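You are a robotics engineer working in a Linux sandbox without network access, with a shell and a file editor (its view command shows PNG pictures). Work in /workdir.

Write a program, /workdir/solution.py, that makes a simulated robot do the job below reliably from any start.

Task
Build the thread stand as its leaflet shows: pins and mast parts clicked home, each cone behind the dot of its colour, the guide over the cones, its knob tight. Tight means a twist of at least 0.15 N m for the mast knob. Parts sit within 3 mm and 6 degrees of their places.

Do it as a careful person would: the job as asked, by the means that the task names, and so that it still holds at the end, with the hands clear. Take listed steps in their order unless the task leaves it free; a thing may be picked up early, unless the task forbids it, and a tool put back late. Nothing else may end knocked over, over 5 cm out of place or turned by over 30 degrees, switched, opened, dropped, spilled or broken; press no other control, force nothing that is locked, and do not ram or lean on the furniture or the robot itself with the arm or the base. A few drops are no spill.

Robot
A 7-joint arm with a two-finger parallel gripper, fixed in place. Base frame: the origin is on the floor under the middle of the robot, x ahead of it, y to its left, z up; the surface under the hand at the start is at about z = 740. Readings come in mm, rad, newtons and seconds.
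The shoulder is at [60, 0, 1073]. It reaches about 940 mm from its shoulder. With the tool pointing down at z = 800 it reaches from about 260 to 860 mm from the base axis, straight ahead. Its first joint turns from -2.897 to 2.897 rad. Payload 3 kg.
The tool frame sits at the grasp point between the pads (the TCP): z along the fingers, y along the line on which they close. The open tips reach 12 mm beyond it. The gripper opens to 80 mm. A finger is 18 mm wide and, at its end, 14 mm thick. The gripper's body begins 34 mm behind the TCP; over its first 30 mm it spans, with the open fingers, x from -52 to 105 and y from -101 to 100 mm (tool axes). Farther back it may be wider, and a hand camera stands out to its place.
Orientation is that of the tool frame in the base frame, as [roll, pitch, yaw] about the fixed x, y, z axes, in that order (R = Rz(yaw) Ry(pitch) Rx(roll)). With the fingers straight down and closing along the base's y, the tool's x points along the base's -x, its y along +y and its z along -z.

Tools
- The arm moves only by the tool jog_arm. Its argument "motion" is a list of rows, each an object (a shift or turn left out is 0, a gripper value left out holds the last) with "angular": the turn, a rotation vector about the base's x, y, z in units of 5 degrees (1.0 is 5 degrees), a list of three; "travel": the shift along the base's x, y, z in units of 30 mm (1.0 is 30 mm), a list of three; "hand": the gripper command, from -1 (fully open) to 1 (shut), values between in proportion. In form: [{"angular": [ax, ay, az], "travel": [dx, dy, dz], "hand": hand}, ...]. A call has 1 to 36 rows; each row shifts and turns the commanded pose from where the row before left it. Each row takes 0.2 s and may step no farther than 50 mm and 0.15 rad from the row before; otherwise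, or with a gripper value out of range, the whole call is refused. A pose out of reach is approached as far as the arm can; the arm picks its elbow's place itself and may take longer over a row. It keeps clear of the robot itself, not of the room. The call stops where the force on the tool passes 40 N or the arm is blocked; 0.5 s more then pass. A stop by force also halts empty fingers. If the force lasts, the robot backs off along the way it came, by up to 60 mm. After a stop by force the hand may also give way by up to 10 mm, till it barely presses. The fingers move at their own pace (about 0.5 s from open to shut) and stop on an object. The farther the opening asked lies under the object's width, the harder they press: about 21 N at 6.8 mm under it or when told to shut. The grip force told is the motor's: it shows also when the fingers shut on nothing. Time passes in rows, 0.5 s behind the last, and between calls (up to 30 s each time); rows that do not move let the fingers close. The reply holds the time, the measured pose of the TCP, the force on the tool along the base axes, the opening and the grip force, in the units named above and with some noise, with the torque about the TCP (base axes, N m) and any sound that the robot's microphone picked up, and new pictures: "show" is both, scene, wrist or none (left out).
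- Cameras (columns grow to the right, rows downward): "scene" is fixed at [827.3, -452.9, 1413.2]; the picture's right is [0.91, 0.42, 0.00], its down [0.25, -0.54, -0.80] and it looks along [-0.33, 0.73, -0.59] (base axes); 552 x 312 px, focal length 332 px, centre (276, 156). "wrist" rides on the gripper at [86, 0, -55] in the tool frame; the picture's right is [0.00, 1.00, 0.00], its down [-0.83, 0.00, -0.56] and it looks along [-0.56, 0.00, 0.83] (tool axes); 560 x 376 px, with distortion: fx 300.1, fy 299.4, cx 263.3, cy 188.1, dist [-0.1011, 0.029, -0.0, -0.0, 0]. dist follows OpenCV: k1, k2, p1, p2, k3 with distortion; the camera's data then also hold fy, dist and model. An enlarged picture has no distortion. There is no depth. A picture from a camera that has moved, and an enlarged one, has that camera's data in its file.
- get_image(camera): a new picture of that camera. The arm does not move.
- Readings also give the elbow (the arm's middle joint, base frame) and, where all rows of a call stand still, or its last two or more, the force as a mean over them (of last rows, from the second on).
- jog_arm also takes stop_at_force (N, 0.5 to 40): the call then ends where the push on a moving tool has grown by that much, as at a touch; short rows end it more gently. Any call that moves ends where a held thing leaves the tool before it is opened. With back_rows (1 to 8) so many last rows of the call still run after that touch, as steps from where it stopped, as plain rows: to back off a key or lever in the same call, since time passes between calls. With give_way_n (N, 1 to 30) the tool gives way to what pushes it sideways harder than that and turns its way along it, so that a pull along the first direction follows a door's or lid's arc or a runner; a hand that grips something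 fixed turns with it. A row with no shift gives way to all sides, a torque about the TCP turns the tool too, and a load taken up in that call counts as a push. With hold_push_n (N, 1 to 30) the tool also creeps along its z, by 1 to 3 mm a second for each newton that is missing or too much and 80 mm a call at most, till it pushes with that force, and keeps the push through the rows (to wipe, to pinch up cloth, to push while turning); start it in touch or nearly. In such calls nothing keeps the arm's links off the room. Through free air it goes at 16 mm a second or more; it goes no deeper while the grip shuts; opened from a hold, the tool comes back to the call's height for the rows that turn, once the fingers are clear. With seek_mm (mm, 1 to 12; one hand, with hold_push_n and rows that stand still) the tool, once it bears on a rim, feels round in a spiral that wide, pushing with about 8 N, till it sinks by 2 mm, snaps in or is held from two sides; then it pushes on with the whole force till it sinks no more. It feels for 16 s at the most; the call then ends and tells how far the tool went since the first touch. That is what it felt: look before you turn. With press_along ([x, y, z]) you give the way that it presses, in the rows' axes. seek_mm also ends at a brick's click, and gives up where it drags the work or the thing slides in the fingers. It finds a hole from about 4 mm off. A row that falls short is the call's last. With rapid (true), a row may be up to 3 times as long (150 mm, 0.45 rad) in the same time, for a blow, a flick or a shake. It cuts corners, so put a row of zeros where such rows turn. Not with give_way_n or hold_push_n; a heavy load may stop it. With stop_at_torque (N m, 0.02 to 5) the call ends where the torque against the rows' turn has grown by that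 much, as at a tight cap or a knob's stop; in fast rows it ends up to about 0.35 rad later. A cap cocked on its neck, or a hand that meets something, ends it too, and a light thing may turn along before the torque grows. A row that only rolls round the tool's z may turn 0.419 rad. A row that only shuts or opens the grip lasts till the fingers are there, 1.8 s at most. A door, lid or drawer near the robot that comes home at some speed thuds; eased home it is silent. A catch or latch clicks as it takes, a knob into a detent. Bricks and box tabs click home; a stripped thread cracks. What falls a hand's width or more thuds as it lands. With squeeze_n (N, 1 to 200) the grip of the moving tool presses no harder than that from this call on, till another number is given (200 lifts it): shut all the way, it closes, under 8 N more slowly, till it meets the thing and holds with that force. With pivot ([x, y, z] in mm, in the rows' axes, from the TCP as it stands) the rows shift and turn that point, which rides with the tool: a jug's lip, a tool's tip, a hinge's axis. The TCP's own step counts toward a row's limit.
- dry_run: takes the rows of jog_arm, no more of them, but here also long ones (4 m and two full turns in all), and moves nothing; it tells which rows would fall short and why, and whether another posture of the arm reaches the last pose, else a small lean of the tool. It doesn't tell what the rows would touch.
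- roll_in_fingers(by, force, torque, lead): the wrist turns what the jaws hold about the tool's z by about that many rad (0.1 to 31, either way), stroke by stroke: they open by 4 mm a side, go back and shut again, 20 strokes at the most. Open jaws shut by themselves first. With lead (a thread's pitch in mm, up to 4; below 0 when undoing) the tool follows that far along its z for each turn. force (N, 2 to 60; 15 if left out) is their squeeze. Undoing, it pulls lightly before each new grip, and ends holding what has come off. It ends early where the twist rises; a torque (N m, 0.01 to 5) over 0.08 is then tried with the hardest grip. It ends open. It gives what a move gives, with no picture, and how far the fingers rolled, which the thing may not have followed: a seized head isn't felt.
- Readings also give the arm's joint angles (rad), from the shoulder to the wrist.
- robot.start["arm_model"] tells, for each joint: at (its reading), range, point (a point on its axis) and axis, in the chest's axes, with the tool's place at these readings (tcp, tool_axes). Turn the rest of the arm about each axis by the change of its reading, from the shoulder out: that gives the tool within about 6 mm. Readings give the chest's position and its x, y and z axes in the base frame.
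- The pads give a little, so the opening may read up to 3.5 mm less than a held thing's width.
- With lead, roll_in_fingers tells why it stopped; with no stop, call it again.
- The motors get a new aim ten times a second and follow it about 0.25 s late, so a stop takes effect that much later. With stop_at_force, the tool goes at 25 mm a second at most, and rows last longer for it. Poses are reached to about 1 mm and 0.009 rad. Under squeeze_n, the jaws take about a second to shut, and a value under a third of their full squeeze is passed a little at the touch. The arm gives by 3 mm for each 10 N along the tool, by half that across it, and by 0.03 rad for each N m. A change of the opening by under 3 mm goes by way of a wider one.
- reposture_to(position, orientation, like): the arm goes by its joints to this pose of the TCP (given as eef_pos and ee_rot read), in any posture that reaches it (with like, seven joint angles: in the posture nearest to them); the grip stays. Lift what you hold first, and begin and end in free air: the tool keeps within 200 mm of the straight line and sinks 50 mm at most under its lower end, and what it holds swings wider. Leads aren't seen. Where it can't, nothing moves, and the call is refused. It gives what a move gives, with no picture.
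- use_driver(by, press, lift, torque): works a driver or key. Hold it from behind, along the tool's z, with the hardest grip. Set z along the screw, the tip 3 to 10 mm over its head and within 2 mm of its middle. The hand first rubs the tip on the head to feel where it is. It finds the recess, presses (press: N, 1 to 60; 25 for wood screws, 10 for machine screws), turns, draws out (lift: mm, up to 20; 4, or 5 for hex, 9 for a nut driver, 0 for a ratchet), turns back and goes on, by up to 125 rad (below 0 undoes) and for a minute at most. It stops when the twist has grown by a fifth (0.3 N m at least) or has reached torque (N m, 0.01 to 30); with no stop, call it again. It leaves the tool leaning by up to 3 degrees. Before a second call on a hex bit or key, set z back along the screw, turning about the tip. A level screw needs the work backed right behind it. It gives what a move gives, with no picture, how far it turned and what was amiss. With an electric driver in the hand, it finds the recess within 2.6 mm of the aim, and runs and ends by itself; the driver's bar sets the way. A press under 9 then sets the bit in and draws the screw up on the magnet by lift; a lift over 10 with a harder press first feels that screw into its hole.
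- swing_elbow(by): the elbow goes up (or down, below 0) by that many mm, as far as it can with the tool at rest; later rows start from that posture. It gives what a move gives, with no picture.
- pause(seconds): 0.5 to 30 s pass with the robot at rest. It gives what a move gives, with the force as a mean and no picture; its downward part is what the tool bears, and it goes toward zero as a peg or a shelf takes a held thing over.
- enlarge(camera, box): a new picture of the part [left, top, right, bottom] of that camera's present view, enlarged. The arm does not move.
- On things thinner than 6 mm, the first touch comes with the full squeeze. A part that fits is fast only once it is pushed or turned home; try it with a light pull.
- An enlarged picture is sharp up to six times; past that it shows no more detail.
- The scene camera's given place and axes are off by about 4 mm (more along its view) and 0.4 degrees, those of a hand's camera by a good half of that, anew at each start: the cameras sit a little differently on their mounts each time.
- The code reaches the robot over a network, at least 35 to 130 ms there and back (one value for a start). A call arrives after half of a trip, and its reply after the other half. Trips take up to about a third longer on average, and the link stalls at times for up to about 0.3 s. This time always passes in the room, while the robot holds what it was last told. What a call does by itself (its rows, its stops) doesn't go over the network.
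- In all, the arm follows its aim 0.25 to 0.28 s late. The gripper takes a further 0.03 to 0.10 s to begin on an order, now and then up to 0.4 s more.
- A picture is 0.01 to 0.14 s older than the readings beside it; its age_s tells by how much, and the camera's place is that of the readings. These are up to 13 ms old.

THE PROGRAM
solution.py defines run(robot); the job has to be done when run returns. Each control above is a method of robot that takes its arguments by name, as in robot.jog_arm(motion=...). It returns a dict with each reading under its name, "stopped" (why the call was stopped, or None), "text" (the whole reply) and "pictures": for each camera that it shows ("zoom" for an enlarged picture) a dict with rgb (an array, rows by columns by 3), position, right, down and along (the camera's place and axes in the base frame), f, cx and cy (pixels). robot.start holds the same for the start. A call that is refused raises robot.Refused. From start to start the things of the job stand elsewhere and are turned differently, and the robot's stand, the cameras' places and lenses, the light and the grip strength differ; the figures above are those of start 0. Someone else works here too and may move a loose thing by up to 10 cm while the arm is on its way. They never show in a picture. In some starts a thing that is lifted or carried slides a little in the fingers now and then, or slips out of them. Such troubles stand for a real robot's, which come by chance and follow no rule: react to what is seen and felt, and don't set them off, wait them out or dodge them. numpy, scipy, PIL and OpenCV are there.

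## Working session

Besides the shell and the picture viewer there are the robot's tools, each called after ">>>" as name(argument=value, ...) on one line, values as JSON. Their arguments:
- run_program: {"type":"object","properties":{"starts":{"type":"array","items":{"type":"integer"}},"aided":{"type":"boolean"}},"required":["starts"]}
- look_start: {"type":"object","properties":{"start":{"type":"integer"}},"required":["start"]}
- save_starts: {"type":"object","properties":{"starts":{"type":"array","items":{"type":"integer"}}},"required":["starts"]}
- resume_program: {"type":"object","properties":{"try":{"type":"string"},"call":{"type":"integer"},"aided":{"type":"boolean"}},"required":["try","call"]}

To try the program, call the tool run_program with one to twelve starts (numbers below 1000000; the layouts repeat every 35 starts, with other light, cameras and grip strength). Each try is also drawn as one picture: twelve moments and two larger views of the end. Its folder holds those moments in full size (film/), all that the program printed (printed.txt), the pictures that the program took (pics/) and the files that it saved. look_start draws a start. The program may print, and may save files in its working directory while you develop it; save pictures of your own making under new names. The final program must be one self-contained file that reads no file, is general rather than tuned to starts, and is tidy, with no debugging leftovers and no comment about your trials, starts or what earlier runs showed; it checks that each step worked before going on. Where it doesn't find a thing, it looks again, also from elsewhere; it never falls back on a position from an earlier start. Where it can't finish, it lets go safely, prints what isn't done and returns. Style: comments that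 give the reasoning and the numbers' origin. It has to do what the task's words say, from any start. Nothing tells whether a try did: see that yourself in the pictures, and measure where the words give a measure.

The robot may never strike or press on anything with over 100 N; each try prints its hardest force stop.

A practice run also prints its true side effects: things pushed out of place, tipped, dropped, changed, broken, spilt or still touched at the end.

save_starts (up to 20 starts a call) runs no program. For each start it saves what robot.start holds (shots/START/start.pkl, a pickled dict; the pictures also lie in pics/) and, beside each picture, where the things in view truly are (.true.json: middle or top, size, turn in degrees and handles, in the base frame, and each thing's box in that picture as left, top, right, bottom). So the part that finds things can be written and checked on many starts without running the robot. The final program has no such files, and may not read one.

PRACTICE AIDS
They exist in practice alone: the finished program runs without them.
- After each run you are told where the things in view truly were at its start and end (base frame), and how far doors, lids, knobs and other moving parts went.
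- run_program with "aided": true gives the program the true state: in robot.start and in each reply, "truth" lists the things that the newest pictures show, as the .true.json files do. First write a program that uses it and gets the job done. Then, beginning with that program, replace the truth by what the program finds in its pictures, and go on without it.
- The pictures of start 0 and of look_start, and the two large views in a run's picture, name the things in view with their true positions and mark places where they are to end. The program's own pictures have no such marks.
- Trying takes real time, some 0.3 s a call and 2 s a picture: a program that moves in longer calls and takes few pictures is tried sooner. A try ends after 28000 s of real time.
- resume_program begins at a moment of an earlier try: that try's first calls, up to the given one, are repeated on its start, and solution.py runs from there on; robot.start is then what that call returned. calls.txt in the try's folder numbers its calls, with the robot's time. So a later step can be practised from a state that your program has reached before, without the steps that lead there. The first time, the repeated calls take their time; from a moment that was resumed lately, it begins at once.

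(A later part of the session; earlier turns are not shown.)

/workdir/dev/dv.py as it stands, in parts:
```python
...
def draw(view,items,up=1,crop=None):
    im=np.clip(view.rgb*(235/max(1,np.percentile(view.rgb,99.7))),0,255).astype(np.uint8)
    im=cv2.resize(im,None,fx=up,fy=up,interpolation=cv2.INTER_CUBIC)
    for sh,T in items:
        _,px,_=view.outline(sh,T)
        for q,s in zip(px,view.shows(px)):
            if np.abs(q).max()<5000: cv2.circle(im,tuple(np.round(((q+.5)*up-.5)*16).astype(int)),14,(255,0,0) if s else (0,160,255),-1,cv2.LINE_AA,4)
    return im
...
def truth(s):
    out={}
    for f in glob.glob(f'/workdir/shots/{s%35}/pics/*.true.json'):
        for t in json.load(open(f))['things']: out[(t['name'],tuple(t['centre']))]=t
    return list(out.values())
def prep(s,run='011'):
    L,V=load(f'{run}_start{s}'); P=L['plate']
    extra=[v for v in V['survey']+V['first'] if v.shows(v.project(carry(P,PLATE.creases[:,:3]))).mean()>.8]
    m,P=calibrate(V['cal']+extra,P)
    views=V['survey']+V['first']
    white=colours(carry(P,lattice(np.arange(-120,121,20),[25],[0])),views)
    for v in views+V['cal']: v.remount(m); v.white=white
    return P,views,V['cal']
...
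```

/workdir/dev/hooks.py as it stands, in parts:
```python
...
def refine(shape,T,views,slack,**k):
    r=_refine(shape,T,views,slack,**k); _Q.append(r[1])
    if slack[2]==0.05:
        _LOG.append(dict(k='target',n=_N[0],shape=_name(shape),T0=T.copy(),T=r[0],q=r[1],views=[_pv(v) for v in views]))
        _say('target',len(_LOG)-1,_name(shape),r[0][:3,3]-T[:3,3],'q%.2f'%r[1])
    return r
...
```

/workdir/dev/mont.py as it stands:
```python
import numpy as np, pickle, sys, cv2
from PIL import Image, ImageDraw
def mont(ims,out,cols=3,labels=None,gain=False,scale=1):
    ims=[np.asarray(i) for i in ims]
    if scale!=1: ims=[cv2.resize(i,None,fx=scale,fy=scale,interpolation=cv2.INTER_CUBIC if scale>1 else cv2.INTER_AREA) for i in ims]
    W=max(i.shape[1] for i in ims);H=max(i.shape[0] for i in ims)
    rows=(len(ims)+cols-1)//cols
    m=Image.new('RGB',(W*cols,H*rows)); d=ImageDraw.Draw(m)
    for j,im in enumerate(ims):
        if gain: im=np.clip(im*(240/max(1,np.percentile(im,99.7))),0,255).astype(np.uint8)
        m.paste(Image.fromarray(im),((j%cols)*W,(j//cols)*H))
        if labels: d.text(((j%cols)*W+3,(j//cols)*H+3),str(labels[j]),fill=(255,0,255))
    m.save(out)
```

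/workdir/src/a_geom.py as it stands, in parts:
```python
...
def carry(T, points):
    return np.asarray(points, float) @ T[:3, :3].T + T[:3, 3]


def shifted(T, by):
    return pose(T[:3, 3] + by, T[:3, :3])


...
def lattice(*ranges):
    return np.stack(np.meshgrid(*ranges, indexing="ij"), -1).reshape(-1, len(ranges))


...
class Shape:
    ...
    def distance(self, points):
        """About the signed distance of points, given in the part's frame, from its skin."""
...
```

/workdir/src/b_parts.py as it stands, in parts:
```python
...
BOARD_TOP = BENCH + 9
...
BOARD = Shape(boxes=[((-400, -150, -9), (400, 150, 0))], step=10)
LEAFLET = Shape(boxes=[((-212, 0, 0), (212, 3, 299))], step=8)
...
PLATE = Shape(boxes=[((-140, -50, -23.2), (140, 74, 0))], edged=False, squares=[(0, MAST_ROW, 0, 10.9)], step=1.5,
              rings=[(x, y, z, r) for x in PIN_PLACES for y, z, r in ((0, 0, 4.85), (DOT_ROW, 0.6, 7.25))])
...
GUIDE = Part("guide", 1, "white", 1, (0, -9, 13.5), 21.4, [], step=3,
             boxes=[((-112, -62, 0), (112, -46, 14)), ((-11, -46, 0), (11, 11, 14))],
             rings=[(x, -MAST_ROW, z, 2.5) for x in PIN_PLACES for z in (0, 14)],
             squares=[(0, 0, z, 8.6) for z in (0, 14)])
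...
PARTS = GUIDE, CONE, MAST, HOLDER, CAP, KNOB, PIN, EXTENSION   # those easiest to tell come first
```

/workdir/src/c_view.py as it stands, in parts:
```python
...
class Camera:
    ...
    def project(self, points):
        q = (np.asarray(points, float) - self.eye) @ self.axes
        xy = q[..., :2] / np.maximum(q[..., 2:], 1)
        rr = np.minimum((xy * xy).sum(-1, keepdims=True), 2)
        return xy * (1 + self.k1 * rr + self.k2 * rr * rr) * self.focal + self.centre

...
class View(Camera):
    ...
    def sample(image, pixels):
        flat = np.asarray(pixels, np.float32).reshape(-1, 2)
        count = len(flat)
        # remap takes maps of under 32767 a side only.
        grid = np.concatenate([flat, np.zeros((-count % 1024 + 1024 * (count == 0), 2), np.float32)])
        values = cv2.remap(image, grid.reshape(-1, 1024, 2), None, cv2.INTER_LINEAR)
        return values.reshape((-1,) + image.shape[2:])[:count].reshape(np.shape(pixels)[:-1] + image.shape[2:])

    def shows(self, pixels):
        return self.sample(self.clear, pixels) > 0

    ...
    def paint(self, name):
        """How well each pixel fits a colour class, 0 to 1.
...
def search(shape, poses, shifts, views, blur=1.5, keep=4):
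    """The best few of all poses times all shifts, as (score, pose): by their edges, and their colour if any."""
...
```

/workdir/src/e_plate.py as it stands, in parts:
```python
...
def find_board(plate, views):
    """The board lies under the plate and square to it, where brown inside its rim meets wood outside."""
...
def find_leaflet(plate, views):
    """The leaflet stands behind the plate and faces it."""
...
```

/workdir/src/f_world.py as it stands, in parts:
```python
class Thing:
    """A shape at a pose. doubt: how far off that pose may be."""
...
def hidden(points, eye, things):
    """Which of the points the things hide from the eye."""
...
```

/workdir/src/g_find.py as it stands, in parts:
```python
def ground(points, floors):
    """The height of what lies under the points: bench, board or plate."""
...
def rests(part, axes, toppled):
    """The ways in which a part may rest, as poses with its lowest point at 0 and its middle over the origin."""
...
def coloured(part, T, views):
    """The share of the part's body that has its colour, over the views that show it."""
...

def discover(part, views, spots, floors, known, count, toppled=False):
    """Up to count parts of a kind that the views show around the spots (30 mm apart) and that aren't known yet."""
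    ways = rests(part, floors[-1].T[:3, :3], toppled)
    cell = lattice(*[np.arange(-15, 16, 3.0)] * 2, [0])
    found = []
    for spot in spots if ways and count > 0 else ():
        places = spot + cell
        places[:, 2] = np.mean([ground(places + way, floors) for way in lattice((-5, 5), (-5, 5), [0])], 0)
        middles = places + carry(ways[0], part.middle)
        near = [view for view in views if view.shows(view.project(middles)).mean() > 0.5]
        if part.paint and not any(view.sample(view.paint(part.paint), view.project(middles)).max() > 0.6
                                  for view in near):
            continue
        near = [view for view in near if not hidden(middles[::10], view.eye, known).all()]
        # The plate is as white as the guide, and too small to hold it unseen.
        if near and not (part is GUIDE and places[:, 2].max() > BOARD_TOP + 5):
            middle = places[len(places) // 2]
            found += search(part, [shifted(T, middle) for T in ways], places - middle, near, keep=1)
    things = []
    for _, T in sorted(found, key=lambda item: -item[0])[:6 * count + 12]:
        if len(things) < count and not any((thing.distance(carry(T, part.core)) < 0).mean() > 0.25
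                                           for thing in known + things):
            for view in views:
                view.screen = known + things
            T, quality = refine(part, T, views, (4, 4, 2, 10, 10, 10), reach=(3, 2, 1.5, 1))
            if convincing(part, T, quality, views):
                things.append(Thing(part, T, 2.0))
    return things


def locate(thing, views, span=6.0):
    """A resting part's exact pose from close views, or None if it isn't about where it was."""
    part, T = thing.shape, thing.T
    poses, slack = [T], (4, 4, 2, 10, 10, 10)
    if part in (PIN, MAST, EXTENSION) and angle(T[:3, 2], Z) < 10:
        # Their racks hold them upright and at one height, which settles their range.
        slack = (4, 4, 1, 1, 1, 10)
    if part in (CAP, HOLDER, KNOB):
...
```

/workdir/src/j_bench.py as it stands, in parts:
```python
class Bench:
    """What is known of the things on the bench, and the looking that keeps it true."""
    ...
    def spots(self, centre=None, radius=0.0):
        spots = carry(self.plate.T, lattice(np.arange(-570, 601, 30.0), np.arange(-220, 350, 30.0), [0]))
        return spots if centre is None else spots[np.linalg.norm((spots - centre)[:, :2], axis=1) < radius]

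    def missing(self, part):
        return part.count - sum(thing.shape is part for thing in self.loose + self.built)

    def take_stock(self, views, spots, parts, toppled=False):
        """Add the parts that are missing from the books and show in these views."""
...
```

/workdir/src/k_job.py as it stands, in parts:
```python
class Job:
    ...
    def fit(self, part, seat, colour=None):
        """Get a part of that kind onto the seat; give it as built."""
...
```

```bash
cd /workdir; cat src/j_bench.py src/k_job.py
```

```text
class Bench:
    """What is known of the things on the bench, and the looking that keeps it true."""

    def __init__(self, arm):
        self.arm = arm
        self.plate = self.board = None
        self.floors = [block(pose(Z * BENCH), (-2000, -2000, -99), (2000, 2000, 0))]
        self.fixed, self.loose, self.built = [], [], []
        self.dots = []
        self.load = None    # what the fingers hold, in the tool frame

    def things(self, but=None):
        return [thing for thing in self.floors + self.fixed + self.loose + self.built if thing is not but]

    def bounds(self):
        """Walls may stand at the bench's ends: the hand goes no farther along it than the kit makes it."""
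        places = [carry(np.linalg.inv(self.plate.T), thing.middle)[0] for thing in self.loose] + [-410, 440]
        return [block(self.plate.T, (-2000, -900, -99), (min(places) - 120, 900, 900)),
                block(self.plate.T, (max(places) + 120, -900, -99), (2000, 900, 900))]

    def travel(self, goal, opening=None):
        skin = hand_skin(max(self.arm.opening, opening or 0), self.load)
        way = route(self.arm.T, goal, skin, self.things() + self.bounds())
        if way is None:
            raise Trouble("no free way")
        self.arm.move(*way, opening=opening)

    def go_see(self, points, distance, dip, apart=()):
        """Take the camera to where it sees the points well, along a line apart from the given ones."""
        arm, target = self.arm, points.mean(0)
        options = []
        for heading, steep in lattice(range(0, 360, 15), range(dip - 32, min(dip + 17, 90), 8)):
            T = arm.facing(target, heading, steep, distance)
            if reachable(T):
                eye = arm.camera(T).eye
                options.append((abs(steep - dip) + 0.06 * abs(wrist_roll(T) - wrist_roll(arm.T))
                                + 80 * hidden(points, eye, self.fixed + self.built + self.floors[2:]).mean()
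                                + sum(max(0, 40 - angle(target - eye, line)) for line in apart), T))
        # The hand keeps over the tallest loose part, wherever that may have been put.
        cover = block(pose(Z * (BOARD_TOP + MAST.height)), (-2000, -2000, -99), (2000, 2000, 0))
        obstacles, skin = self.things() + self.bounds() + [cover], hand_skin(80)
        failures = 0
        for _, T in sorted(options, key=lambda option: option[0]):
            if failures < 4 and room(T, skin, obstacles) > 5:
                try:
                    return self.travel(T, opening=80)
                except Trouble:
                    failures += 1
        raise Trouble("no place to look from")

    def look_at(self, thing, margin=14):
        return self.arm.look(around(thing.shape, thing.T, margin), self.things(but=thing))

    def find_plate(self):
        """Sweep the hand camera round, starting where the scene camera is aimed."""
        arm = self.arm
        scene = Camera(arm.robot.start["pictures"]["scene"], np.zeros(6))
        aim = bearing(scene.on_level(scene.size / 2, BENCH) - SHOULDER)
        arm.move(shifted(arm.T, Z * max(0, BENCH + 320 - arm.place[2])))
        for by, radius in [(by, radius) for radius in (570, 450, 660) for by in (0, -30, 30, -60, 60)]:
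            T = arm.facing(SHOULDER * (1, 1, 0) + turn(Z, aim + by) @ X * radius + Z * PLATE_TOP, aim + by, 70, 410)
            if reachable(T):
                arm.move(T)
                view = arm.look()
                plate = find_plate(view)
                if plate is not None:
                    return plate, view
        raise Trouble("the base plate is not to be seen")

    def overview(self, dip=80):
        """Wide pictures of the whole bench within reach."""
        views = []
        for x, y in ((-130, -90), (-370, -90), (-370, 130), (-130, 130), (130, 130), (390, 130), (390, -90), (130, -90)):
            try:
                self.go_see(carry(self.plate.T, [(x, y, -20)]), 400, dip)
                views.append(self.arm.look())
            except Trouble:
                continue
        return views

    def survey(self):
        """Find the plate, true the camera on it, then find everything else."""
        arm = self.arm
        T, first = self.find_plate()
        self.plate = Thing(PLATE, T)
        close = []
        for by, dip, distance in ((0, 88, 260), (55, 60, 300), (0, 48, 330), (-55, 60, 300)):
            goal = arm.facing(T[:3, 3], bearing(T[:3, 1]) + by, dip, distance)
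            if reachable(goal, 5) and not arm.follow([goal]):
                close.append(arm.look(around(PLATE, T, 5)))
        # Until the leaflet is placed, the hand keeps above its height behind the plate.
        self.fixed = [block(T, (-900, 130, -99), (900, 900, 235))]
        views = [first] + self.overview()
        marks = carry(T, PLATE.creases[:, :3])
        arm.mount, T = calibrate(close + [view for view in views if view.shows(view.project(marks)).mean() > 0.8], T)
        arm.white = colours(carry(T, lattice(np.arange(-120, 121, 20), [25], [0])), views)
        for view in views:
            view.remount(arm.mount)
            view.white = arm.white
        self.dots = [hue(carry(T, lattice(x + np.arange(-3, 4), [DOT_ROW], [0])), views) for x in PIN_PLACES]
        self.plate, self.board = Thing(PLATE, T), Thing(BOARD, find_board(T, views))
        self.floors += [self.board, self.plate]
        self.fixed = [Thing(LEAFLET, find_leaflet(T, views), 8.0)]
        self.take_stock(views, self.spots(), [part for part in PARTS if part.paint])
        # Steel is faint from afar; it stands in racks by the black mast.
        for mast in [thing for thing in self.loose if thing.shape is MAST]:
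            self.look_around(mast.middle, [PIN, EXTENSION])
        if any(self.missing(part) for part in PARTS):
            self.take_stock(views + self.overview(dip=64), self.spots(), PARTS)

    def spots(self, centre=None, radius=0.0):
        spots = carry(self.plate.T, lattice(np.arange(-570, 601, 30.0), np.arange(-220, 350, 30.0), [0]))
        return spots if centre is None else spots[np.linalg.norm((spots - centre)[:, :2], axis=1) < radius]

    def missing(self, part):
        return part.count - sum(thing.shape is part for thing in self.loose + self.built)

    def take_stock(self, views, spots, parts, toppled=False):
        """Add the parts that are missing from the books and show in these views."""
        for part in parts:
            for thing in discover(part, views, spots, self.floors, self.things(), self.missing(part), toppled):
                self.loose.append(thing)
                if part is CONE:
                    thing.hue = hue(carry(thing.T, part.core), views)
                if part in (PIN, MAST, EXTENSION) and not toppled:
                    # Its stretch of rack, 21 high; the stretches of neighbours join up.
                    foot = pose(np.r_[thing.T[:2, 3], BOARD_TOP], self.plate.T[:3, :3])
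                    self.fixed.append(block(foot, (-36, -16, 0), (36, 16, 21), 1.0))

    def look_around(self, centre, parts, toppled=False):
        """Look at a stretch of bench from three sides, for parts that are missing."""
        centre = np.r_[centre[:2], BOARD_TOP + 30]
        views = []
        for dip in (80, 56, 56):
            self.go_see(centre[None], 310, dip, [centre - view.eye for view in views])
            views.append(self.arm.look())
        self.take_stock(views, self.spots(centre, 190), parts)
        if toppled:
            self.take_stock(views, self.spots(centre, 190), parts, toppled)

    def hunt(self, part, last_seen):
        """Look for a part that has gone: near where it was, then all over the bench."""
        if last_seen is not None:
            self.look_around(last_seen, [part], toppled=True)
        if self.missing(part):
            views = self.overview(dip=72)
            for toppled in (False, True):
                self.take_stock(views, self.spots(), [part], toppled)


class Job:
    """Takes the parts one by one and seats them."""

    def __init__(self, robot):
        self.arm = Arm(robot)
        self.bench = Bench(self.arm)
        self.last_seen = None   # where to look first for a part that has gone
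        self.avoid = []         # grasps that have failed on the present part

    def plan(self, thing, seat):
        bench = self.bench
        others = [other for other in bench.things(but=thing) + bench.bounds() if other not in bench.floors[:2]]
        return plan_grasp(thing, seat, bench.floors, others, wrist_roll(self.arm.T), self.avoid)

    def confirm(self, thing, views):
        """Bring a loose part's pose up to date; strike it from the books if it isn't there any more."""
        T = locate(thing, views[-1:])
        if T is not None and len(views) > 1:
            both = locate(Thing(thing.shape, T), views, span=2)
            T = both if both is not None and np.linalg.norm(both[:3, 3] - T[:3, 3]) < 3 else T
        if T is None:
            self.bench.loose.remove(thing)
            raise Trouble(f"the {thing.shape.name} is not where it was")
        thing.T = T

    def fetch(self, thing, seat, plan):
        """Look at the part from two sides, take it and lift it clear."""
        arm, bench, part = self.arm, self.bench, thing.shape
        self.last_seen = thing.middle
        bench.go_see(carry(thing.T, part.core), 270, 64, [thing.middle - arm.camera(backed(plan[0])).eye])
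        views = [bench.look_at(thing)]
        for _ in range(4):
            self.confirm(thing, views)
            plan = self.plan(thing, seat)
            if plan is None:
                raise Trouble(f"the {part.name} can't be taken where it is")
            T, opening = plan
            if len(views) > 1 and np.linalg.norm(backed(T)[:3, 3] - arm.place) < 12 \
                    and abs(wrist_roll(T) - wrist_roll(arm.T)) < 20:
                break
            bench.travel(backed(T), opening)
            views = [views[0], bench.look_at(thing)]
        else:
            raise Trouble(f"the {part.name} gives no steady picture")
        self.avoid.append(T)
        arm.move(backed(T, 32), opening=opening, step=12)
        arm.settle(backed(T, 32), 1.0)
        if arm.follow([T], step=8, stop_at_force=8):
            arm.move(backed(T), step=15)
            raise Trouble(f"the fingers met something at the {part.name}")
        arm.settle(T)
        load = Thing(part, np.linalg.inv(arm.T) @ thing.T)
        load.hue = thing.hue
        arm.grip(0)
        if abs(arm.opening - part.width) > 4:
            arm.grip(opening)
            arm.move(backed(T), step=15)
            raise Trouble(f"the fingers missed the {part.name}")
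        bench.loose.remove(thing)
        bench.load = load
        # Out of a rack, which is 21 deep, the way is along the part.
        arm.move(shifted(arm.T, 40 * (thing.T[:3, 2] if thing.T[2, 2] > 0.99 else Z)), step=10)
        self.check_hold()

    def check_hold(self, *views):
        """See how the part sits in the fingers by now."""
        arm, load = self.arm, self.bench.load
        view = arm.look(around(load.shape, arm.T @ load.T, 12))
        T = held(load, arm.T, [view, *views])
        if T is not None:
            load.T = T
        elif abs(arm.opening - load.shape.width) > 4:
            raise Trouble(f"the {load.shape.name} has left the fingers")

    def line_up(self, seat, gaps):
        """Bring the load over its seat, looking at both at each gap; give the tool pose for letting go."""
        arm, bench, load = self.arm, self.bench, self.bench.load
        plan = plan_release(load, seat, bench.things() + bench.bounds(), wrist_roll(arm.T))
        if plan is None:
            raise Trouble(f"the {load.shape.name} can't be seated the way it is held")
        end = np.linalg.inv(seat.T) @ plan[1] @ load.T

        def tool(gap=None):
            place = end if gap is None else pose(Z * (seat.depth + gap), end[:3, :3])
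            return seat.T @ place @ np.linalg.inv(load.T)

        bench.travel(tool(gaps[0]))
        for gap in gaps:
            arm.settle(tool(gap), 1.5, load.T[:3, 3])
            mouth = carry(seat.T, lattice((-16, 16), (-16, 16), seat.depth + np.array([-22, gap + 10])))
            view = arm.look(mouth, bench.things(but=seat.on))
            self.check_hold(view)
            view.screen.append(Thing(load.shape, arm.T @ load.T))
            if seat.on is not bench.board:
                T, quality = refine(seat.on.shape, seat.on.T, [view], (1.5, 1.5, 0.05, 0.1, 0.1, 0.1),
                                    reach=(2.5, 1.5, 1, 0.7, 0.5))
                if quality > 0.45:
                    seat.on.T = T
        arm.settle(tool(4), 0.4 if seat.push else 0.7, load.T[:3, 3])
        return tool()

    def above(self, seat):
        """How far the load's foot is above its final height."""
        return (self.arm.T @ self.bench.load.T)[2, 3] - seat.T[2, 3]

    def slide_on(self, seat):
        """Lower a part over its pin, as far as the hand has room."""
        arm = self.arm
        end = shifted(self.line_up(seat, [25]), 1.5 * Z)
        if arm.follow([end], step=8, stop_at_force=10) and arm.place[2] > end[2, 3] + 8:
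            raise Trouble("it doesn't go over its pin")

    def push_in(self, seat, feel):
        """Touch lightly; only a part that has gone in is pushed home."""
        arm, part = self.arm, self.bench.load.shape
        self.line_up(seat, [25, 6])
        snapped = arm.press(4)
        if self.above(seat) > seat.depth - 4 and feel:
            snapped = arm.press(8, rows=36, seek_mm=4)
        if self.above(seat) > seat.depth - 4:
            raise Trouble("it stands on the rim")
        snapped = arm.press(seat.push) or snapped
        if part is GUIDE:
            if self.above(seat) > 3 and feel:
                arm.press(8, rows=36, seek_mm=2)
            if self.above(seat) > 3:
                raise Trouble("it doesn't go over the square")
        elif not snapped:
            snapped = arm.press(seat.push + 6)
            if not snapped:
                raise Trouble("it didn't click")

    def screw_on(self, seat):
        """Set the knob on its stud and turn it until the twist is well over the 0.15 N m asked for."""
        arm = self.arm
        self.line_up(seat, [25, 6])
        arm.press(4)
        if abs(self.above(seat) - seat.depth) > 3.5:
            raise Trouble("it missed its stud")
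        self.bench.load = None
        for _ in range(8):
            # The stud is 5 thick, an M5 with a pitch of 0.8.
            reply = arm.note(arm.robot.roll_in_fingers(by=31, force=20, torque=0.25, lead=0.8))
            if "torque asked for" in (reply["stopped"] or ""):
                return
        raise Trouble("it doesn't get tight")

    def let_go(self, part, clear):
        """Open just enough and rise until the fingertips are over that height."""
        arm = self.arm
        self.bench.load = None
        arm.grip(part.width + 10)
        arm.move(shifted(arm.T, Z * max(10, clear + 30 - arm.place[2])), step=15)

    def seated(self, thing):
        """Whether the pictures show the part in its place; a second look is from elsewhere."""
        bench, lines = self.bench, []
        for _ in range(3):
            view = bench.look_at(thing)
            T = locate(thing, [view], span=3)
            if T is not None and np.linalg.norm(T[:3, 3] - thing.T[:3, 3]) < 3 and angle(T[:3, 2], Z) < 9:
                return True
            lines.append(thing.middle - view.eye)
            if len(lines) < 3:
                bench.go_see(carry(thing.T, thing.shape.core), 270, 48, lines)
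        return False

    def choose(self, part, seat, colour):
        """A loose part of that kind that can be taken, and how."""
        bench = self.bench
        for again in (False, True):
            if again:
                bench.hunt(part, self.last_seen)
            things = [thing for thing in bench.loose
                      if thing.shape is part and (colour is None or abs(wrap(thing.hue - colour)) < 28)]
            for thing in sorted(things, key=lambda thing: np.linalg.norm(thing.middle - SHOULDER)):
                plan = self.plan(thing, seat)
                if plan:
                    return thing, plan
        raise Trouble(f"no {part.name} found that can be taken")

    def recover(self, part):
        """After trouble: rise, and find out whether the part is still in the fingers."""
        arm, bench = self.arm, self.bench
        arm.at_rest = False
        arm.rest()
        if bench.load is not None and abs(arm.opening - part.width) > 4:
            bench.load, self.last_seen = None, arm.place
        if bench.load is None:
            arm.grip(part.width + 10)
        arm.follow([shifted(arm.T, 35 * Z)], step=10)
        if bench.load is None and bench.missing(part):
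            bench.hunt(part, self.last_seen)

    def fit(self, part, seat, colour=None):
        """Get a part of that kind onto the seat; give it as built."""
        bench = self.bench
        self.avoid, tries = [], 0
        for _ in range(7):
            try:
                if bench.load is None:
                    thing, plan = self.choose(part, seat, colour)
                    self.fetch(thing, seat, plan)
                tries += 1
                if part is KNOB:
                    self.screw_on(seat)
                elif seat.push:
                    self.push_in(seat, feel=tries > 1)
                else:
                    self.slide_on(seat)
                thing = Thing(part, seat.T, 0.5)
                self.last_seen = thing.middle
                self.let_go(part, seat.T[2, 3] + max(part.height, seat.depth))
                bench.built.append(thing)
                if self.seated(thing):
                    return thing
                bench.built.remove(thing)
                raise Trouble("it doesn't show in its place")
            except Trouble as trouble:
                print(f"{part.name}: {trouble}")
                self.recover(part)
        raise Trouble(f"the {part.name} could not be seated")

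    def build(self):
        """The leaflet's steps in its order. The depths were measured by touch and in pictures."""
        bench = self.bench
        bench.survey()
        pins = [self.fit(PIN, Seat(bench.plate, (x, 0, -17.3), 17.3, push=14)) for x in PIN_PLACES]
        for pin in pins:
            self.fit(HOLDER, Seat(pin, 17.3 * Z, 105.7, fall=66))
        for pin, colour in zip(pins, bench.dots):
            self.fit(CONE, Seat(pin, 21.5 * Z, 101.5, fall=27), colour)
        for pin in pins:
            self.fit(CAP, Seat(pin, 96.5 * Z, 26.5, fall=3))
        mast = self.fit(MAST, Seat(bench.plate, (0, MAST_ROW, -18), 18, push=16))
        extension = self.fit(EXTENSION, Seat(mast, 114 * Z, 20, push=16))
        self.fit(GUIDE, Seat(extension, 94.3 * Z, 19.7, push=6))
        self.fit(KNOB, Seat(extension, 108.3 * Z, 5.7, push=4))


def run(robot):
    job = Job(robot)
    try:
        job.build()
        print("The thread stand is built.")
    except Trouble as trouble:
        print("Not done:", trouble)
```

```bash
cd /workdir; cat dev/hooks.py dev/dv.py dev/build.py; cat /tmp/b.py; ls runs
```

```text
# ---- development logging ----
import pickle, time as _time, traceback
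_LOG=[]; _PICS={}; _JOB=[None]
np.set_printoptions(precision=1,suppress=True,linewidth=200)
def _pv(v):
    k=id(v.picture)
    if k not in _PICS:
        p=dict(v.picture); p['rgb']=cv2.imencode('.png',np.ascontiguousarray(v.rgb))[1]
        _PICS[k]=(len(_PICS),p,cv2.imencode('.png',v.clear)[1],v.picture)
    return dict(pic=_PICS[k][0],eye=v.eye,axes=v.axes,white=v.white,screen=[_pt(t) for t in v.screen])
def _name(sh):
    for n in 'PIN HOLDER CONE CAP MAST EXTENSION GUIDE KNOB PLATE BOARD LEAFLET'.split():
        if globals()[n] is sh: return n
    return sh.boxes[0]
def _pt(t): return (_name(t.shape),t.T.copy(),t.doubt,t.hue)
def _say(*a): print('  [%d %.0fs]'%(_N[0],_JOB[0].arm.reply['time']),*a)
def _rel(p): return carry(np.linalg.inv(_JOB[0].bench.plate.T),p)
_N=[0]; _Q=[0]
_refine=refine
def refine(shape,T,views,slack,**k):
    r=_refine(shape,T,views,slack,**k); _Q.append(r[1])
    if slack[2]==0.05:
        _LOG.append(dict(k='target',n=_N[0],shape=_name(shape),T0=T.copy(),T=r[0],q=r[1],views=[_pv(v) for v in views]))
        _say('target',len(_LOG)-1,_name(shape),r[0][:3,3]-T[:3,3],'q%.2f'%r[1])
    return r
_locate=locate
def locate(thing,views,**k):
    _Q[:]=[0]; T=_locate(thing,views,**k)
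    _LOG.append(dict(k='locate',n=_N[0],shape=_name(thing.shape),T0=thing.T.copy(),T=T,q=max(_Q),views=[_pv(v) for v in views]))
    _say('locate',len(_LOG)-1,_name(thing.shape),len(views),'q%.2f'%max(_Q),*(('NONE',) if T is None else (_rel(T[:3,3]),'d',T[:3,3]-thing.T[:3,3],'tilt %.1f'%angle(T[:3,2],Z))))
    return T
_held=held
def held(load,tool,views):
    _Q[:]=[0]; T=_held(load,tool,views)
    _LOG.append(dict(k='held',n=_N[0],shape=_name(load.shape),T0=load.T.copy(),T=T,tool=tool.copy(),q=list(_Q),views=[_pv(v) for v in views]))
    _say('held',len(_LOG)-1,np.round(np.array(_Q[1:])*100),*(('NONE',) if T is None else ('foot',T[:3,3],'d',T[:3,3]-load.T[:3,3],'turn %.1f'%angle(T[:3,2],load.T[:3,2]))),'w%.1f'%_JOB[0].arm.opening)
    return T
_discover=discover
def discover(part,views,spots,floors,known,count,toppled=False):
    t=_time.time(); kn=[_pt(x) for x in known]; r=_discover(part,views,spots,floors,known,count,toppled)
    if count>0:
        _LOG.append(dict(k='discover',n=_N[0],shape=_name(part),views=[_pv(v) for v in views],spots=spots,floors=[_pt(x) for x in floors],known=kn,count=count,toppled=toppled,found=[_pt(x) for x in r]))
        _say('discover',len(_LOG)-1,part.name,toppled,'%d/%d'%(len(r),count),[(*_rel(x.middle).round().astype(int).tolist(),round(angle(x.T[:3,2],Z))) for x in r],'%.0fs'%(_time.time()-t))
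    return r
_plan_grasp=plan_grasp
def plan_grasp(thing,seat,floors,others,roll,avoid=()):
    t=_time.time(); r=_plan_grasp(thing,seat,floors,others,roll,avoid)
    _LOG.append(dict(k='plan',n=_N[0],thing=_pt(thing),seat=(_pt(seat.on),seat.offset,seat.depth,seat.push,seat.fall),floors=[_pt(x) for x in floors],others=[_pt(x) for x in others],roll=roll,r=r))
    _say('plan',len(_LOG)-1,thing.shape.name,*(('NONE',) if not r else ('roll %.0f tilt %.0f pitch %.0f open %.0f'%(wrist_roll(r[0]),angle(r[0][:3,2],-Z),angle(r[0][:3,2],-thing.T[:3,2]),r[1]),)),'%.1fs'%(_time.time()-t))
    return r
_press=Arm.press
def _p(self,force,**k):
    r=_press(self,force,**k); L=_JOB[0].bench.load
    _say('press',force,k,'snap' if r else '','foot',_rel((self.T@L.T)[:3,3]),'F',np.array(self.reply['wrist_force']),self.reply['stopped'] or '')
    return r
Arm.press=_p
class _Robot:
    def __init__(s,r): s._r=r; s.start=r.start; s.Refused=r.Refused
    def __getattr__(s,n):
        f=getattr(s._r,n)
        def g(**k):
            r=f(**k); _N[0]+=1
            t=r.get('text','')
            if r.get('stopped') or 'heard' in t:
                _say('!',n,r.get('stopped'),t[t.find('heard'):][:60].split('\n')[0] if 'heard' in t else '','at',np.array(r.get('eef_pos',[])),'F',np.array(r.get('wrist_force',[])),'w',r.get('grip_width'))
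            return r
        return g
_init=Job.__init__
def _i(self,robot): _init(self,robot); _JOB[0]=self
Job.__init__=_i
_fit=Job.fit
def _f(self,part,seat,colour=None):
    print('==',part.name,colour if colour is None else round(colour),'cpu %.0f'%_time.process_time()); r=_fit(self,part,seat,colour)
    if STOP_AFTER and len(self.bench.built)>=STOP_AFTER: raise Trouble('dev stop')
    return r
Job.fit=_f
STOP_AFTER=0
_run=run
def run(robot):
    try: _run(_Robot(robot))
    except Exception: traceback.print_exc(); print(traceback.format_exc())
    j=_JOB[0]
    pickle.dump(dict(log=_LOG,pics={i:(p,c) for i,p,c,_ in _PICS.values()},mount=j.arm.mount,plate=j.bench.plate and j.bench.plate.T,things=[_pt(t) for t in j.bench.things()]),open('log.pkl','wb'))
import sys,pickle,glob,json,time; sys.path.insert(0,'/workdir/dev')
import os
os.system("rm -f /workdir/pics/a.png")
from mont import mont
for f in sorted(glob.glob('/workdir/src/[a-y]*.py')): exec(compile(open(f).read(),f,'exec'))
np.set_printoptions(precision=2,suppress=True,linewidth=170)
def uv(u,v,z): return np.array([(u+v)*.70711,(v-u)*.70711,z])
def touv(p): return np.round([(p[0]-p[1])*.70711,(p[0]+p[1])*.70711,p[2]],2)
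def toolpose(r): return pose(r['eef_pos'],Rotation.from_euler('xyz',r['ee_rot']).as_matrix())
def draw(view,items,up=1,crop=None):
    im=np.clip(view.rgb*(235/max(1,np.percentile(view.rgb,99.7))),0,255).astype(np.uint8)
    im=cv2.resize(im,None,fx=up,fy=up,interpolation=cv2.INTER_CUBIC)
    for sh,T in items:
        _,px,_=view.outline(sh,T)
        for q,s in zip(px,view.shows(px)):
            if np.abs(q).max()<5000: cv2.circle(im,tuple(np.round(((q+.5)*up-.5)*16).astype(int)),14,(255,0,0) if s else (0,160,255),-1,cv2.LINE_AA,4)
    return im
def load(run):
    L=pickle.load(open(f'/workdir/runs/{run}/log.pkl','rb'))
    return L,{t:[View(p,L['mount'],T,o) for tag,p,T,o in L['log'] if tag==t] for t in ('first','cal','survey')}
STARTS=(2,4,5,7,9,10,11,13,15,16,17,19)
def truth(s):
    out={}
    for f in glob.glob(f'/workdir/shots/{s%35}/pics/*.true.json'):
        for t in json.load(open(f))['things']: out[(t['name'],tuple(t['centre']))]=t
    return list(out.values())
def prep(s,run='011'):
    L,V=load(f'{run}_start{s}'); P=L['plate']
    extra=[v for v in V['survey']+V['first'] if v.shows(v.project(carry(P,PLATE.creases[:,:3]))).mean()>.8]
    m,P=calibrate(V['cal']+extra,P)
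    views=V['survey']+V['first']
    white=colours(carry(P,lattice(np.arange(-120,121,20),[25],[0])),views)
    for v in views+V['cal']: v.remount(m); v.white=white
    return P,views,V['cal']
def ut(t):
    n,T,d,h=t; th=Thing(globals()[n] if isinstance(n,str) else Shape(boxes=[n],edged=False),T,d); th.hue=h; return th
class Run:
    def __init__(s,name):
        s.__dict__.update(pickle.load(open(glob.glob(f'/workdir/runs/{name}/log.pkl')[0],'rb')))
    def view(s,d):
        p,c=s.pics[d['pic']]; p=dict(p); p['rgb']=cv2.imdecode(p['rgb'],1)
        v=View(p,np.zeros(6)); v.eye,v.axes,v.white=d['eye'],d['axes'],d['white']; v.clear=cv2.imdecode(c,0); v.screen=[ut(t) for t in d['screen']]
        return v
    def views(s,i): return [s.view(d) for d in s.log[i]['views']]
    def ims(s,i,up=1):
        e=s.log[i]; sh=globals()[e['shape']]
        if e['k']=='discover': return [draw(v,[(sh,t[1]) for t in e['found']],up) for v in s.views(i)]
        T=e['T'] if e['T'] is not None else e['T0']
        if e['k']=='held': T=e['tool']@T
        return [draw(v,[(sh,T)],up) for v in s.views(i)]
def show(name,idx,cols=3,scale=1):
    R=Run(name); ims=[];lab=[]
    for i in idx:
        x=R.ims(i); ims+=x; lab+=['%d %s %s'%(i,R.log[i]['k'],'NONE' if R.log[i].get('T',0) is None else '')]*len(x)
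    mont(ims,'/workdir/pics/a.png',cols,lab,scale=scale)
import glob,sys
src=''.join(open(f).read() for f in sorted(glob.glob('/workdir/src/[a-y]*.py')))
head=open('/workdir/src/0_head.txt').read() if glob.glob('/workdir/src/0_head.txt') else ''
for extra in sys.argv[1:]: src+='\n\n'+open(extra).read()
open('/workdir/solution.py','w').write(head+src.rstrip()+'\n')
exec(open('/workdir/dev/dv.py').read())
for s in map(int,sys.argv[1:]):
    P,views,cal=prep(s); I=np.linalg.inv(P)
    class A: pass
    b=Bench(A()); b.plate=Thing(PLATE,P); b.board=Thing(BOARD,find_board(P,views)); b.floors+=[b.board,b.plate]; b.fixed=[Thing(LEAFLET,find_leaflet(P,views),8)]
    out=f'{s} board {(I@b.board.T)[:2,3]} dots {np.array([hue(carry(P, lattice(x + np.arange(-3, 4), [DOT_ROW], [0])), views) for x in PIN_PLACES]).round()}'
    for part in PARTS:
        t=time.time(); b.take_stock(views,b.spots(),[part]); out+=' %s:%d(%.0fs)'%(part.name[-6:],b.missing(part),time.time()-t)
    tr=truth(s); bad=[]
    for x in tr:
        d=min(np.linalg.norm(th.middle-x['centre']) for th in b.loose)
        if d>3.5: bad.append((x['name'],round(d)))
    print(out,np.round([th.hue for th in b.loose if th.hue]),bad,flush=True)
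    pickle.dump([(th.shape.name,th.T,th.hue) for th in b.loose]+[('plate',P,0),('board',b.board.T,0),('leaflet',b.fixed[0].T,0)],open(f'/tmp/scene{s}.pkl','wb'))
002_start1
003_start1
004_start1
005_start1
006_start1
007_start1
008_start1
009_start1
010_start0
010_start10
010_start11
010_start15
010_start16
010_start17
010_start2
010_start4
010_start5
010_start53
010_start7
010_start9
011_start10
011_start11
011_start13
011_start15
011_start16
011_start17
011_start19
011_start2
011_start4
011_start5
011_start7
011_start9
```

View /workdir/start0/pics/000_scene.png

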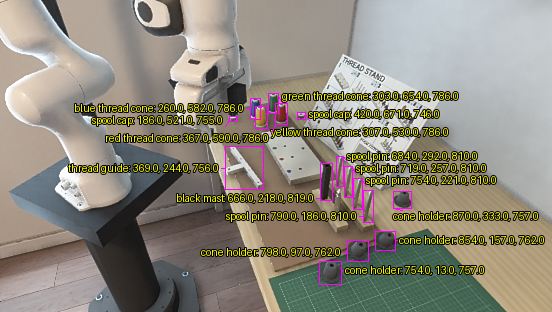

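```bash
cd /workdir; cat > /tmp/c.py <<'E'
exec(open('/workdir/dev/dv.py').read())
P,views,cal=prep(15)
mont([draw(v,[]) for v in views],'/workdir/pics/a.png',3,[str(i) for i in range(len(views))],scale=1)
E
export OMP_NUM_THREADS=1; python3 /tmp/c.py
```

```text
(no output)
```

View /workdir/pics/a.png

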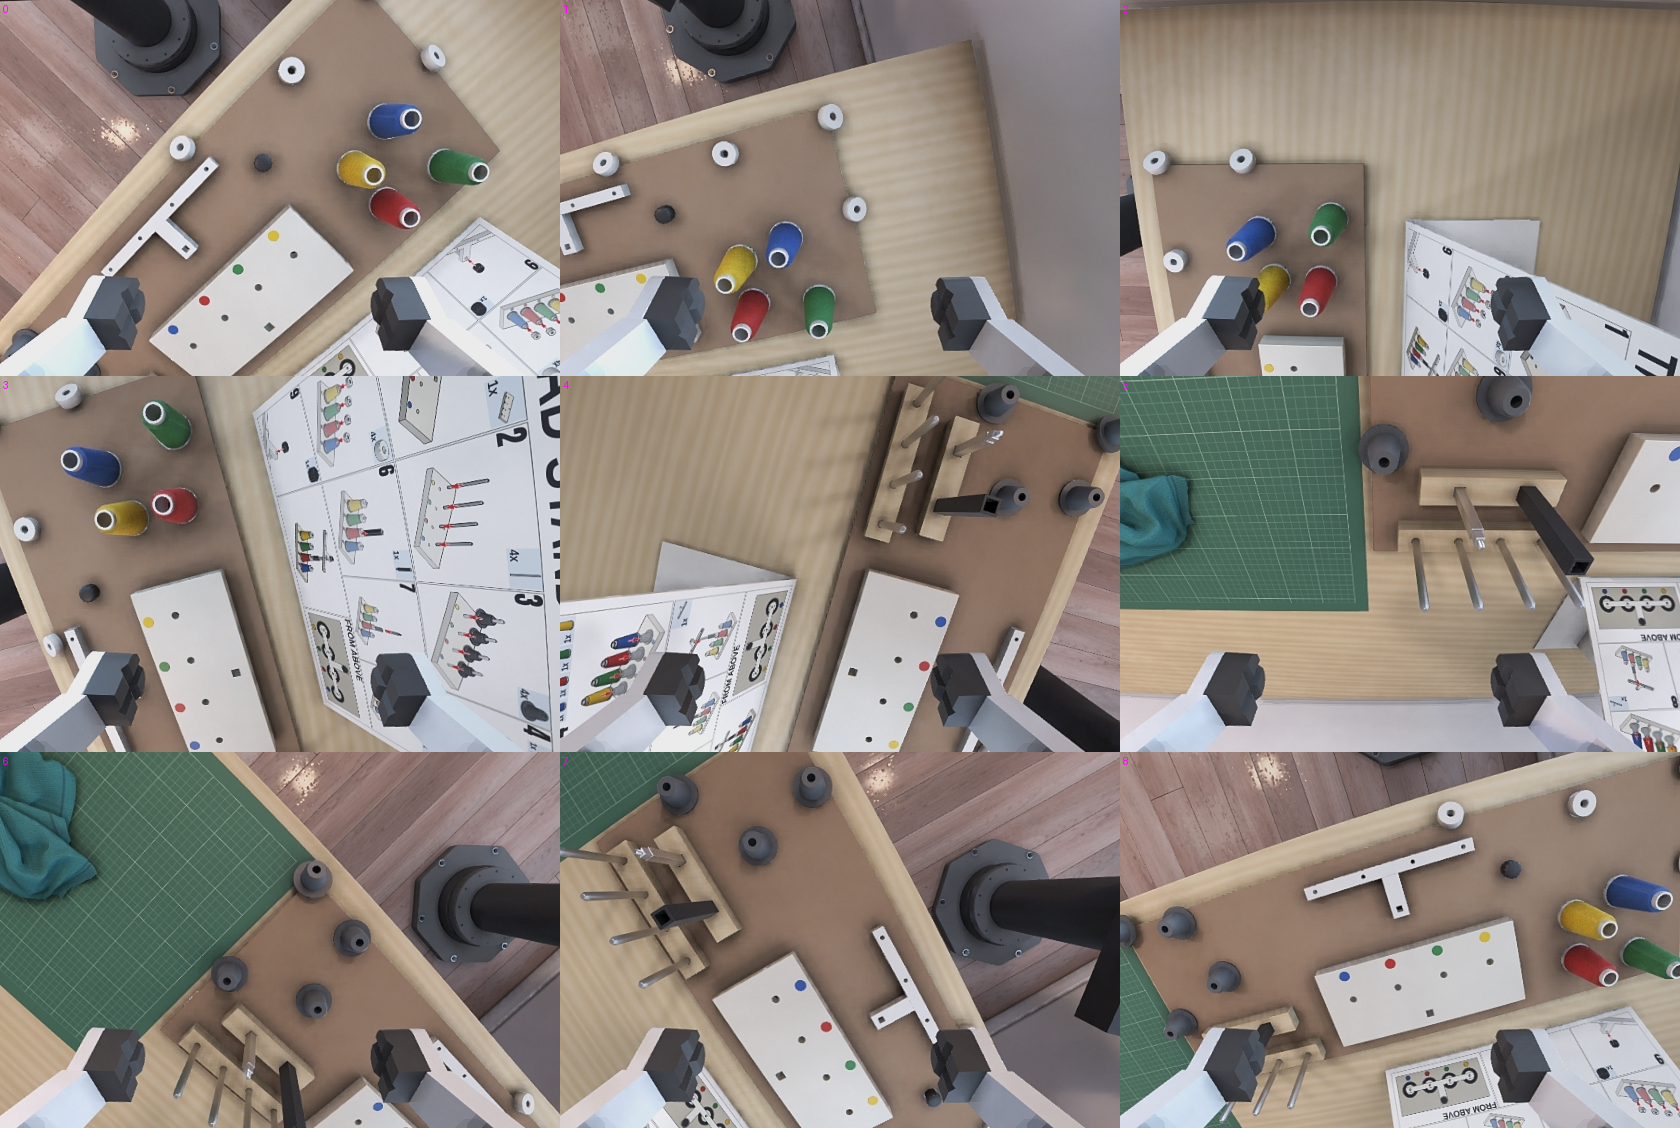

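```bash
cd /workdir; python3 - <<'E'
s=open('src/g_find.py').read()
a=s.index('def discover('); b=s.index('def locate(')
s=s[:a]+'''def discover(part, views, spots, floors, known, count, toppled=False):
    """Up to count parts of a kind that the views show around the spots (30 mm apart) and that aren't known yet."""
    ways = rests(part, floors[-1].T[:3, :3], toppled)
    cell = lattice(*[np.linspace(-15, 15, 7 if part is GUIDE else 11)] * 2, [0])
    guesses = []
    for spot in spots if ways and count > 0 else ():
        places = spot + cell
        places[:, 2] = np.mean([ground(places + way, floors) for way in lattice((-5, 5), (-5, 5), [0])], 0)
        middles = places + carry(ways[0], part.middle)
        near = [view for view in views if view.shows(view.project(middles)).mean() > 0.5]
        fills = [view.sample(view.paint(part.paint), view.project(middles)) if part.paint else np.ones(1)
                 for view in near]
        # The plate is as white as the guide, and too small to hold it unseen.
        if not near or np.max(fills) < 0.6 or part is GUIDE and places[:, 2].max() > BOARD_TOP + 5:
            continue
        free = [k for k, view in enumerate(near) if not hidden(middles[::10], view.eye, known).all()]
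        if free and np.mean([fills[k] for k in free], 0).max() > 0.5:
            middle = places[len(places) // 2]
            guesses += search(part, [shifted(T, middle) for T in ways], places - middle, [near[k] for k in free], keep=1)

    def vacant(T, things):
        return all((thing.distance(carry(T, part.core)) < 0).mean() < 0.25 for thing in things)

    for view in views:
        view.screen = known
    fits = []
    for _, T in sorted(guesses, key=lambda guess: -guess[0]):
        if len(fits) < 3 * count + 6 and vacant(T, known):
            fits.append(refine(part, T, views, (4, 4, 2, 10, 10, 10), reach=(3, 2, 1.5, 1)))
    things = []
    for T, quality in sorted(fits, key=lambda fit: -fit[1]):
        if len(things) < count and vacant(T, known + things) and convincing(part, T, quality, views):
            things.append(Thing(part, T, 2.0))
    return things


'''+s[b:]
open('src/g_find.py','w').write(s)
E
cat > /tmp/b.py <<'E'
exec(open('/workdir/dev/dv.py').read())
_c=convincing; Q=[]
def convincing(part,T,q,views):
    r=_c(part,T,q,views); Q.append((part,T,q,coloured(part,T,views),r)); return r
for s in map(int,sys.argv[1:]):
    P,views,cal=prep(s); I=np.linalg.inv(P)
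    class A: pass
    b=Bench(A()); b.plate=Thing(PLATE,P); b.board=Thing(BOARD,find_board(P,views)); b.floors+=[b.board,b.plate]; b.fixed=[Thing(LEAFLET,find_leaflet(P,views),8)]
    out=f'{s} '; Q.clear()
    for part in PARTS:
        t=time.time(); b.take_stock(views,b.spots(),[part]); out+=' %s:%d(%.0fs)'%(part.name[-6:],b.missing(part),time.time()-t)
    tr=truth(s); bad=[]
    for x in tr:
        d=min(np.linalg.norm(th.middle-x['centre']) for th in b.loose)
        if d>3.5: bad.append((x['name'],round(d)))
    print(out,bad,flush=True)
    for part in PARTS:
        print('    ',part.name,' '.join('%.2f/%.2f%s%s'%(q,c,'' if r else '-','' if min(np.linalg.norm(carry(T,p.middle)-x['centre']) for x in tr)<7 else '?') for p,T,q,c,r in Q if p is part)[:130])
    pickle.dump([(th.shape.name,th.T,th.hue) for th in b.loose]+[('plate',P,0),('board',b.board.T,0),('leaflet',b.fixed[0].T,0)],open(f'/tmp/scene{s}.pkl','wb'))
E
export OMP_NUM_THREADS=1; (python3 /tmp/b.py 15 2 > /tmp/o1 2>&1 & python3 /tmp/b.py 10 17 >/tmp/o2 2>&1; wait); cat /tmp/o1 /tmp/o2
```

```text
15  guide:0(81s) cone:0(3s) k mast:0(3s) holder:0(5s) cap:1(9s) knob:0(4s) pin:0(6s) ension:0(22s) [('spool cap', 105), ('cone holder', 5)]
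     guide 0.87/0.98
     cone 0.86/0.78 0.83/0.78 0.79/0.82 0.76/0.83
     black mast 0.72/0.98?
     cone holder 0.67/0.99 0.66/1.00 0.66/1.00 0.49/0.99
     cap 0.81/0.88 0.80/0.89 0.59/0.87 0.41/1.00-? 0.41/1.00-? 0.31/0.99-? 0.31/0.80- 0.29/0.90- 0.28/0.99-? 0.27/0.89-? 0.26/1.00-? 0.25/0
     knob 0.65/1.00?
     pin 0.73/1.00 0.70/1.00 0.69/1.00? 0.65/1.00
     mast extension 0.48/1.00?
2  guide:0(91s) cone:0(3s) k mast:0(3s) holder:0(5s) cap:0(10s) knob:0(3s) pin:0(6s) ension:1(24s) [('spool pin', 49)]
     guide 0.84/0.95
     cone 0.84/0.73 0.83/0.79 0.79/0.86 0.73/0.82
     black mast 0.65/0.95?
     cone holder 0.67/1.00 0.63/0.99 0.57/1.00 0.54/1.00
     cap 0.81/0.86 0.79/0.88 0.78/0.93? 0.77/0.91
     knob 0.66/1.00?
     pin 0.70/1.00? 0.66/1.00 0.62/1.00 0.62/1.00
     mast extension 0.32/1.00-? 0.32/1.00-? 0.30/1.00-? 0.28/1.00-? 0.25/1.00-? 0.20/1.00-? 0.16/1.00-? 0.16/1.00-? 0.15/1.00-?
10  guide:0(84s) cone:0(3s) k mast:0(3s) holder:0(6s) cap:0(10s) knob:0(4s) pin:0(6s) ension:0(23s) []
     guide 0.79/0.96
     cone 0.80/0.82 0.80/0.71 0.77/0.86 0.71/0.83
     black mast 0.73/0.97?
     cone holder 0.66/1.00 0.66/0.99 0.64/0.99 0.63/1.00
     cap 0.79/0.86 0.75/0.88 0.65/0.85? 0.54/0.90
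     knob 0.72/1.00?
     pin 0.65/1.00 0.64/1.00 0.60/1.00 0.55/1.00
     mast extension 0.42/1.00?
17  guide:0(69s) cone:0(3s) k mast:0(3s) holder:0(6s) cap:0(9s) knob:0(4s) pin:0(6s) ension:0(24s) [('cone holder', 6), ('spool cap', 66)]
     guide 0.76/0.97
     cone 0.81/0.64 0.77/0.74 0.75/0.84 0.72/0.83
     black mast 0.69/0.97?
     cone holder 0.66/0.99 0.64/1.00 0.62/0.99 0.47/0.97
     cap 0.79/0.88 0.78/0.86 0.75/0.91 0.49/0.94?
     knob 0.61/1.00?
     pin 0.68/1.00 0.68/1.00 0.60/1.00 0.59/1.00?
     mast extension 0.48/1.00?
```

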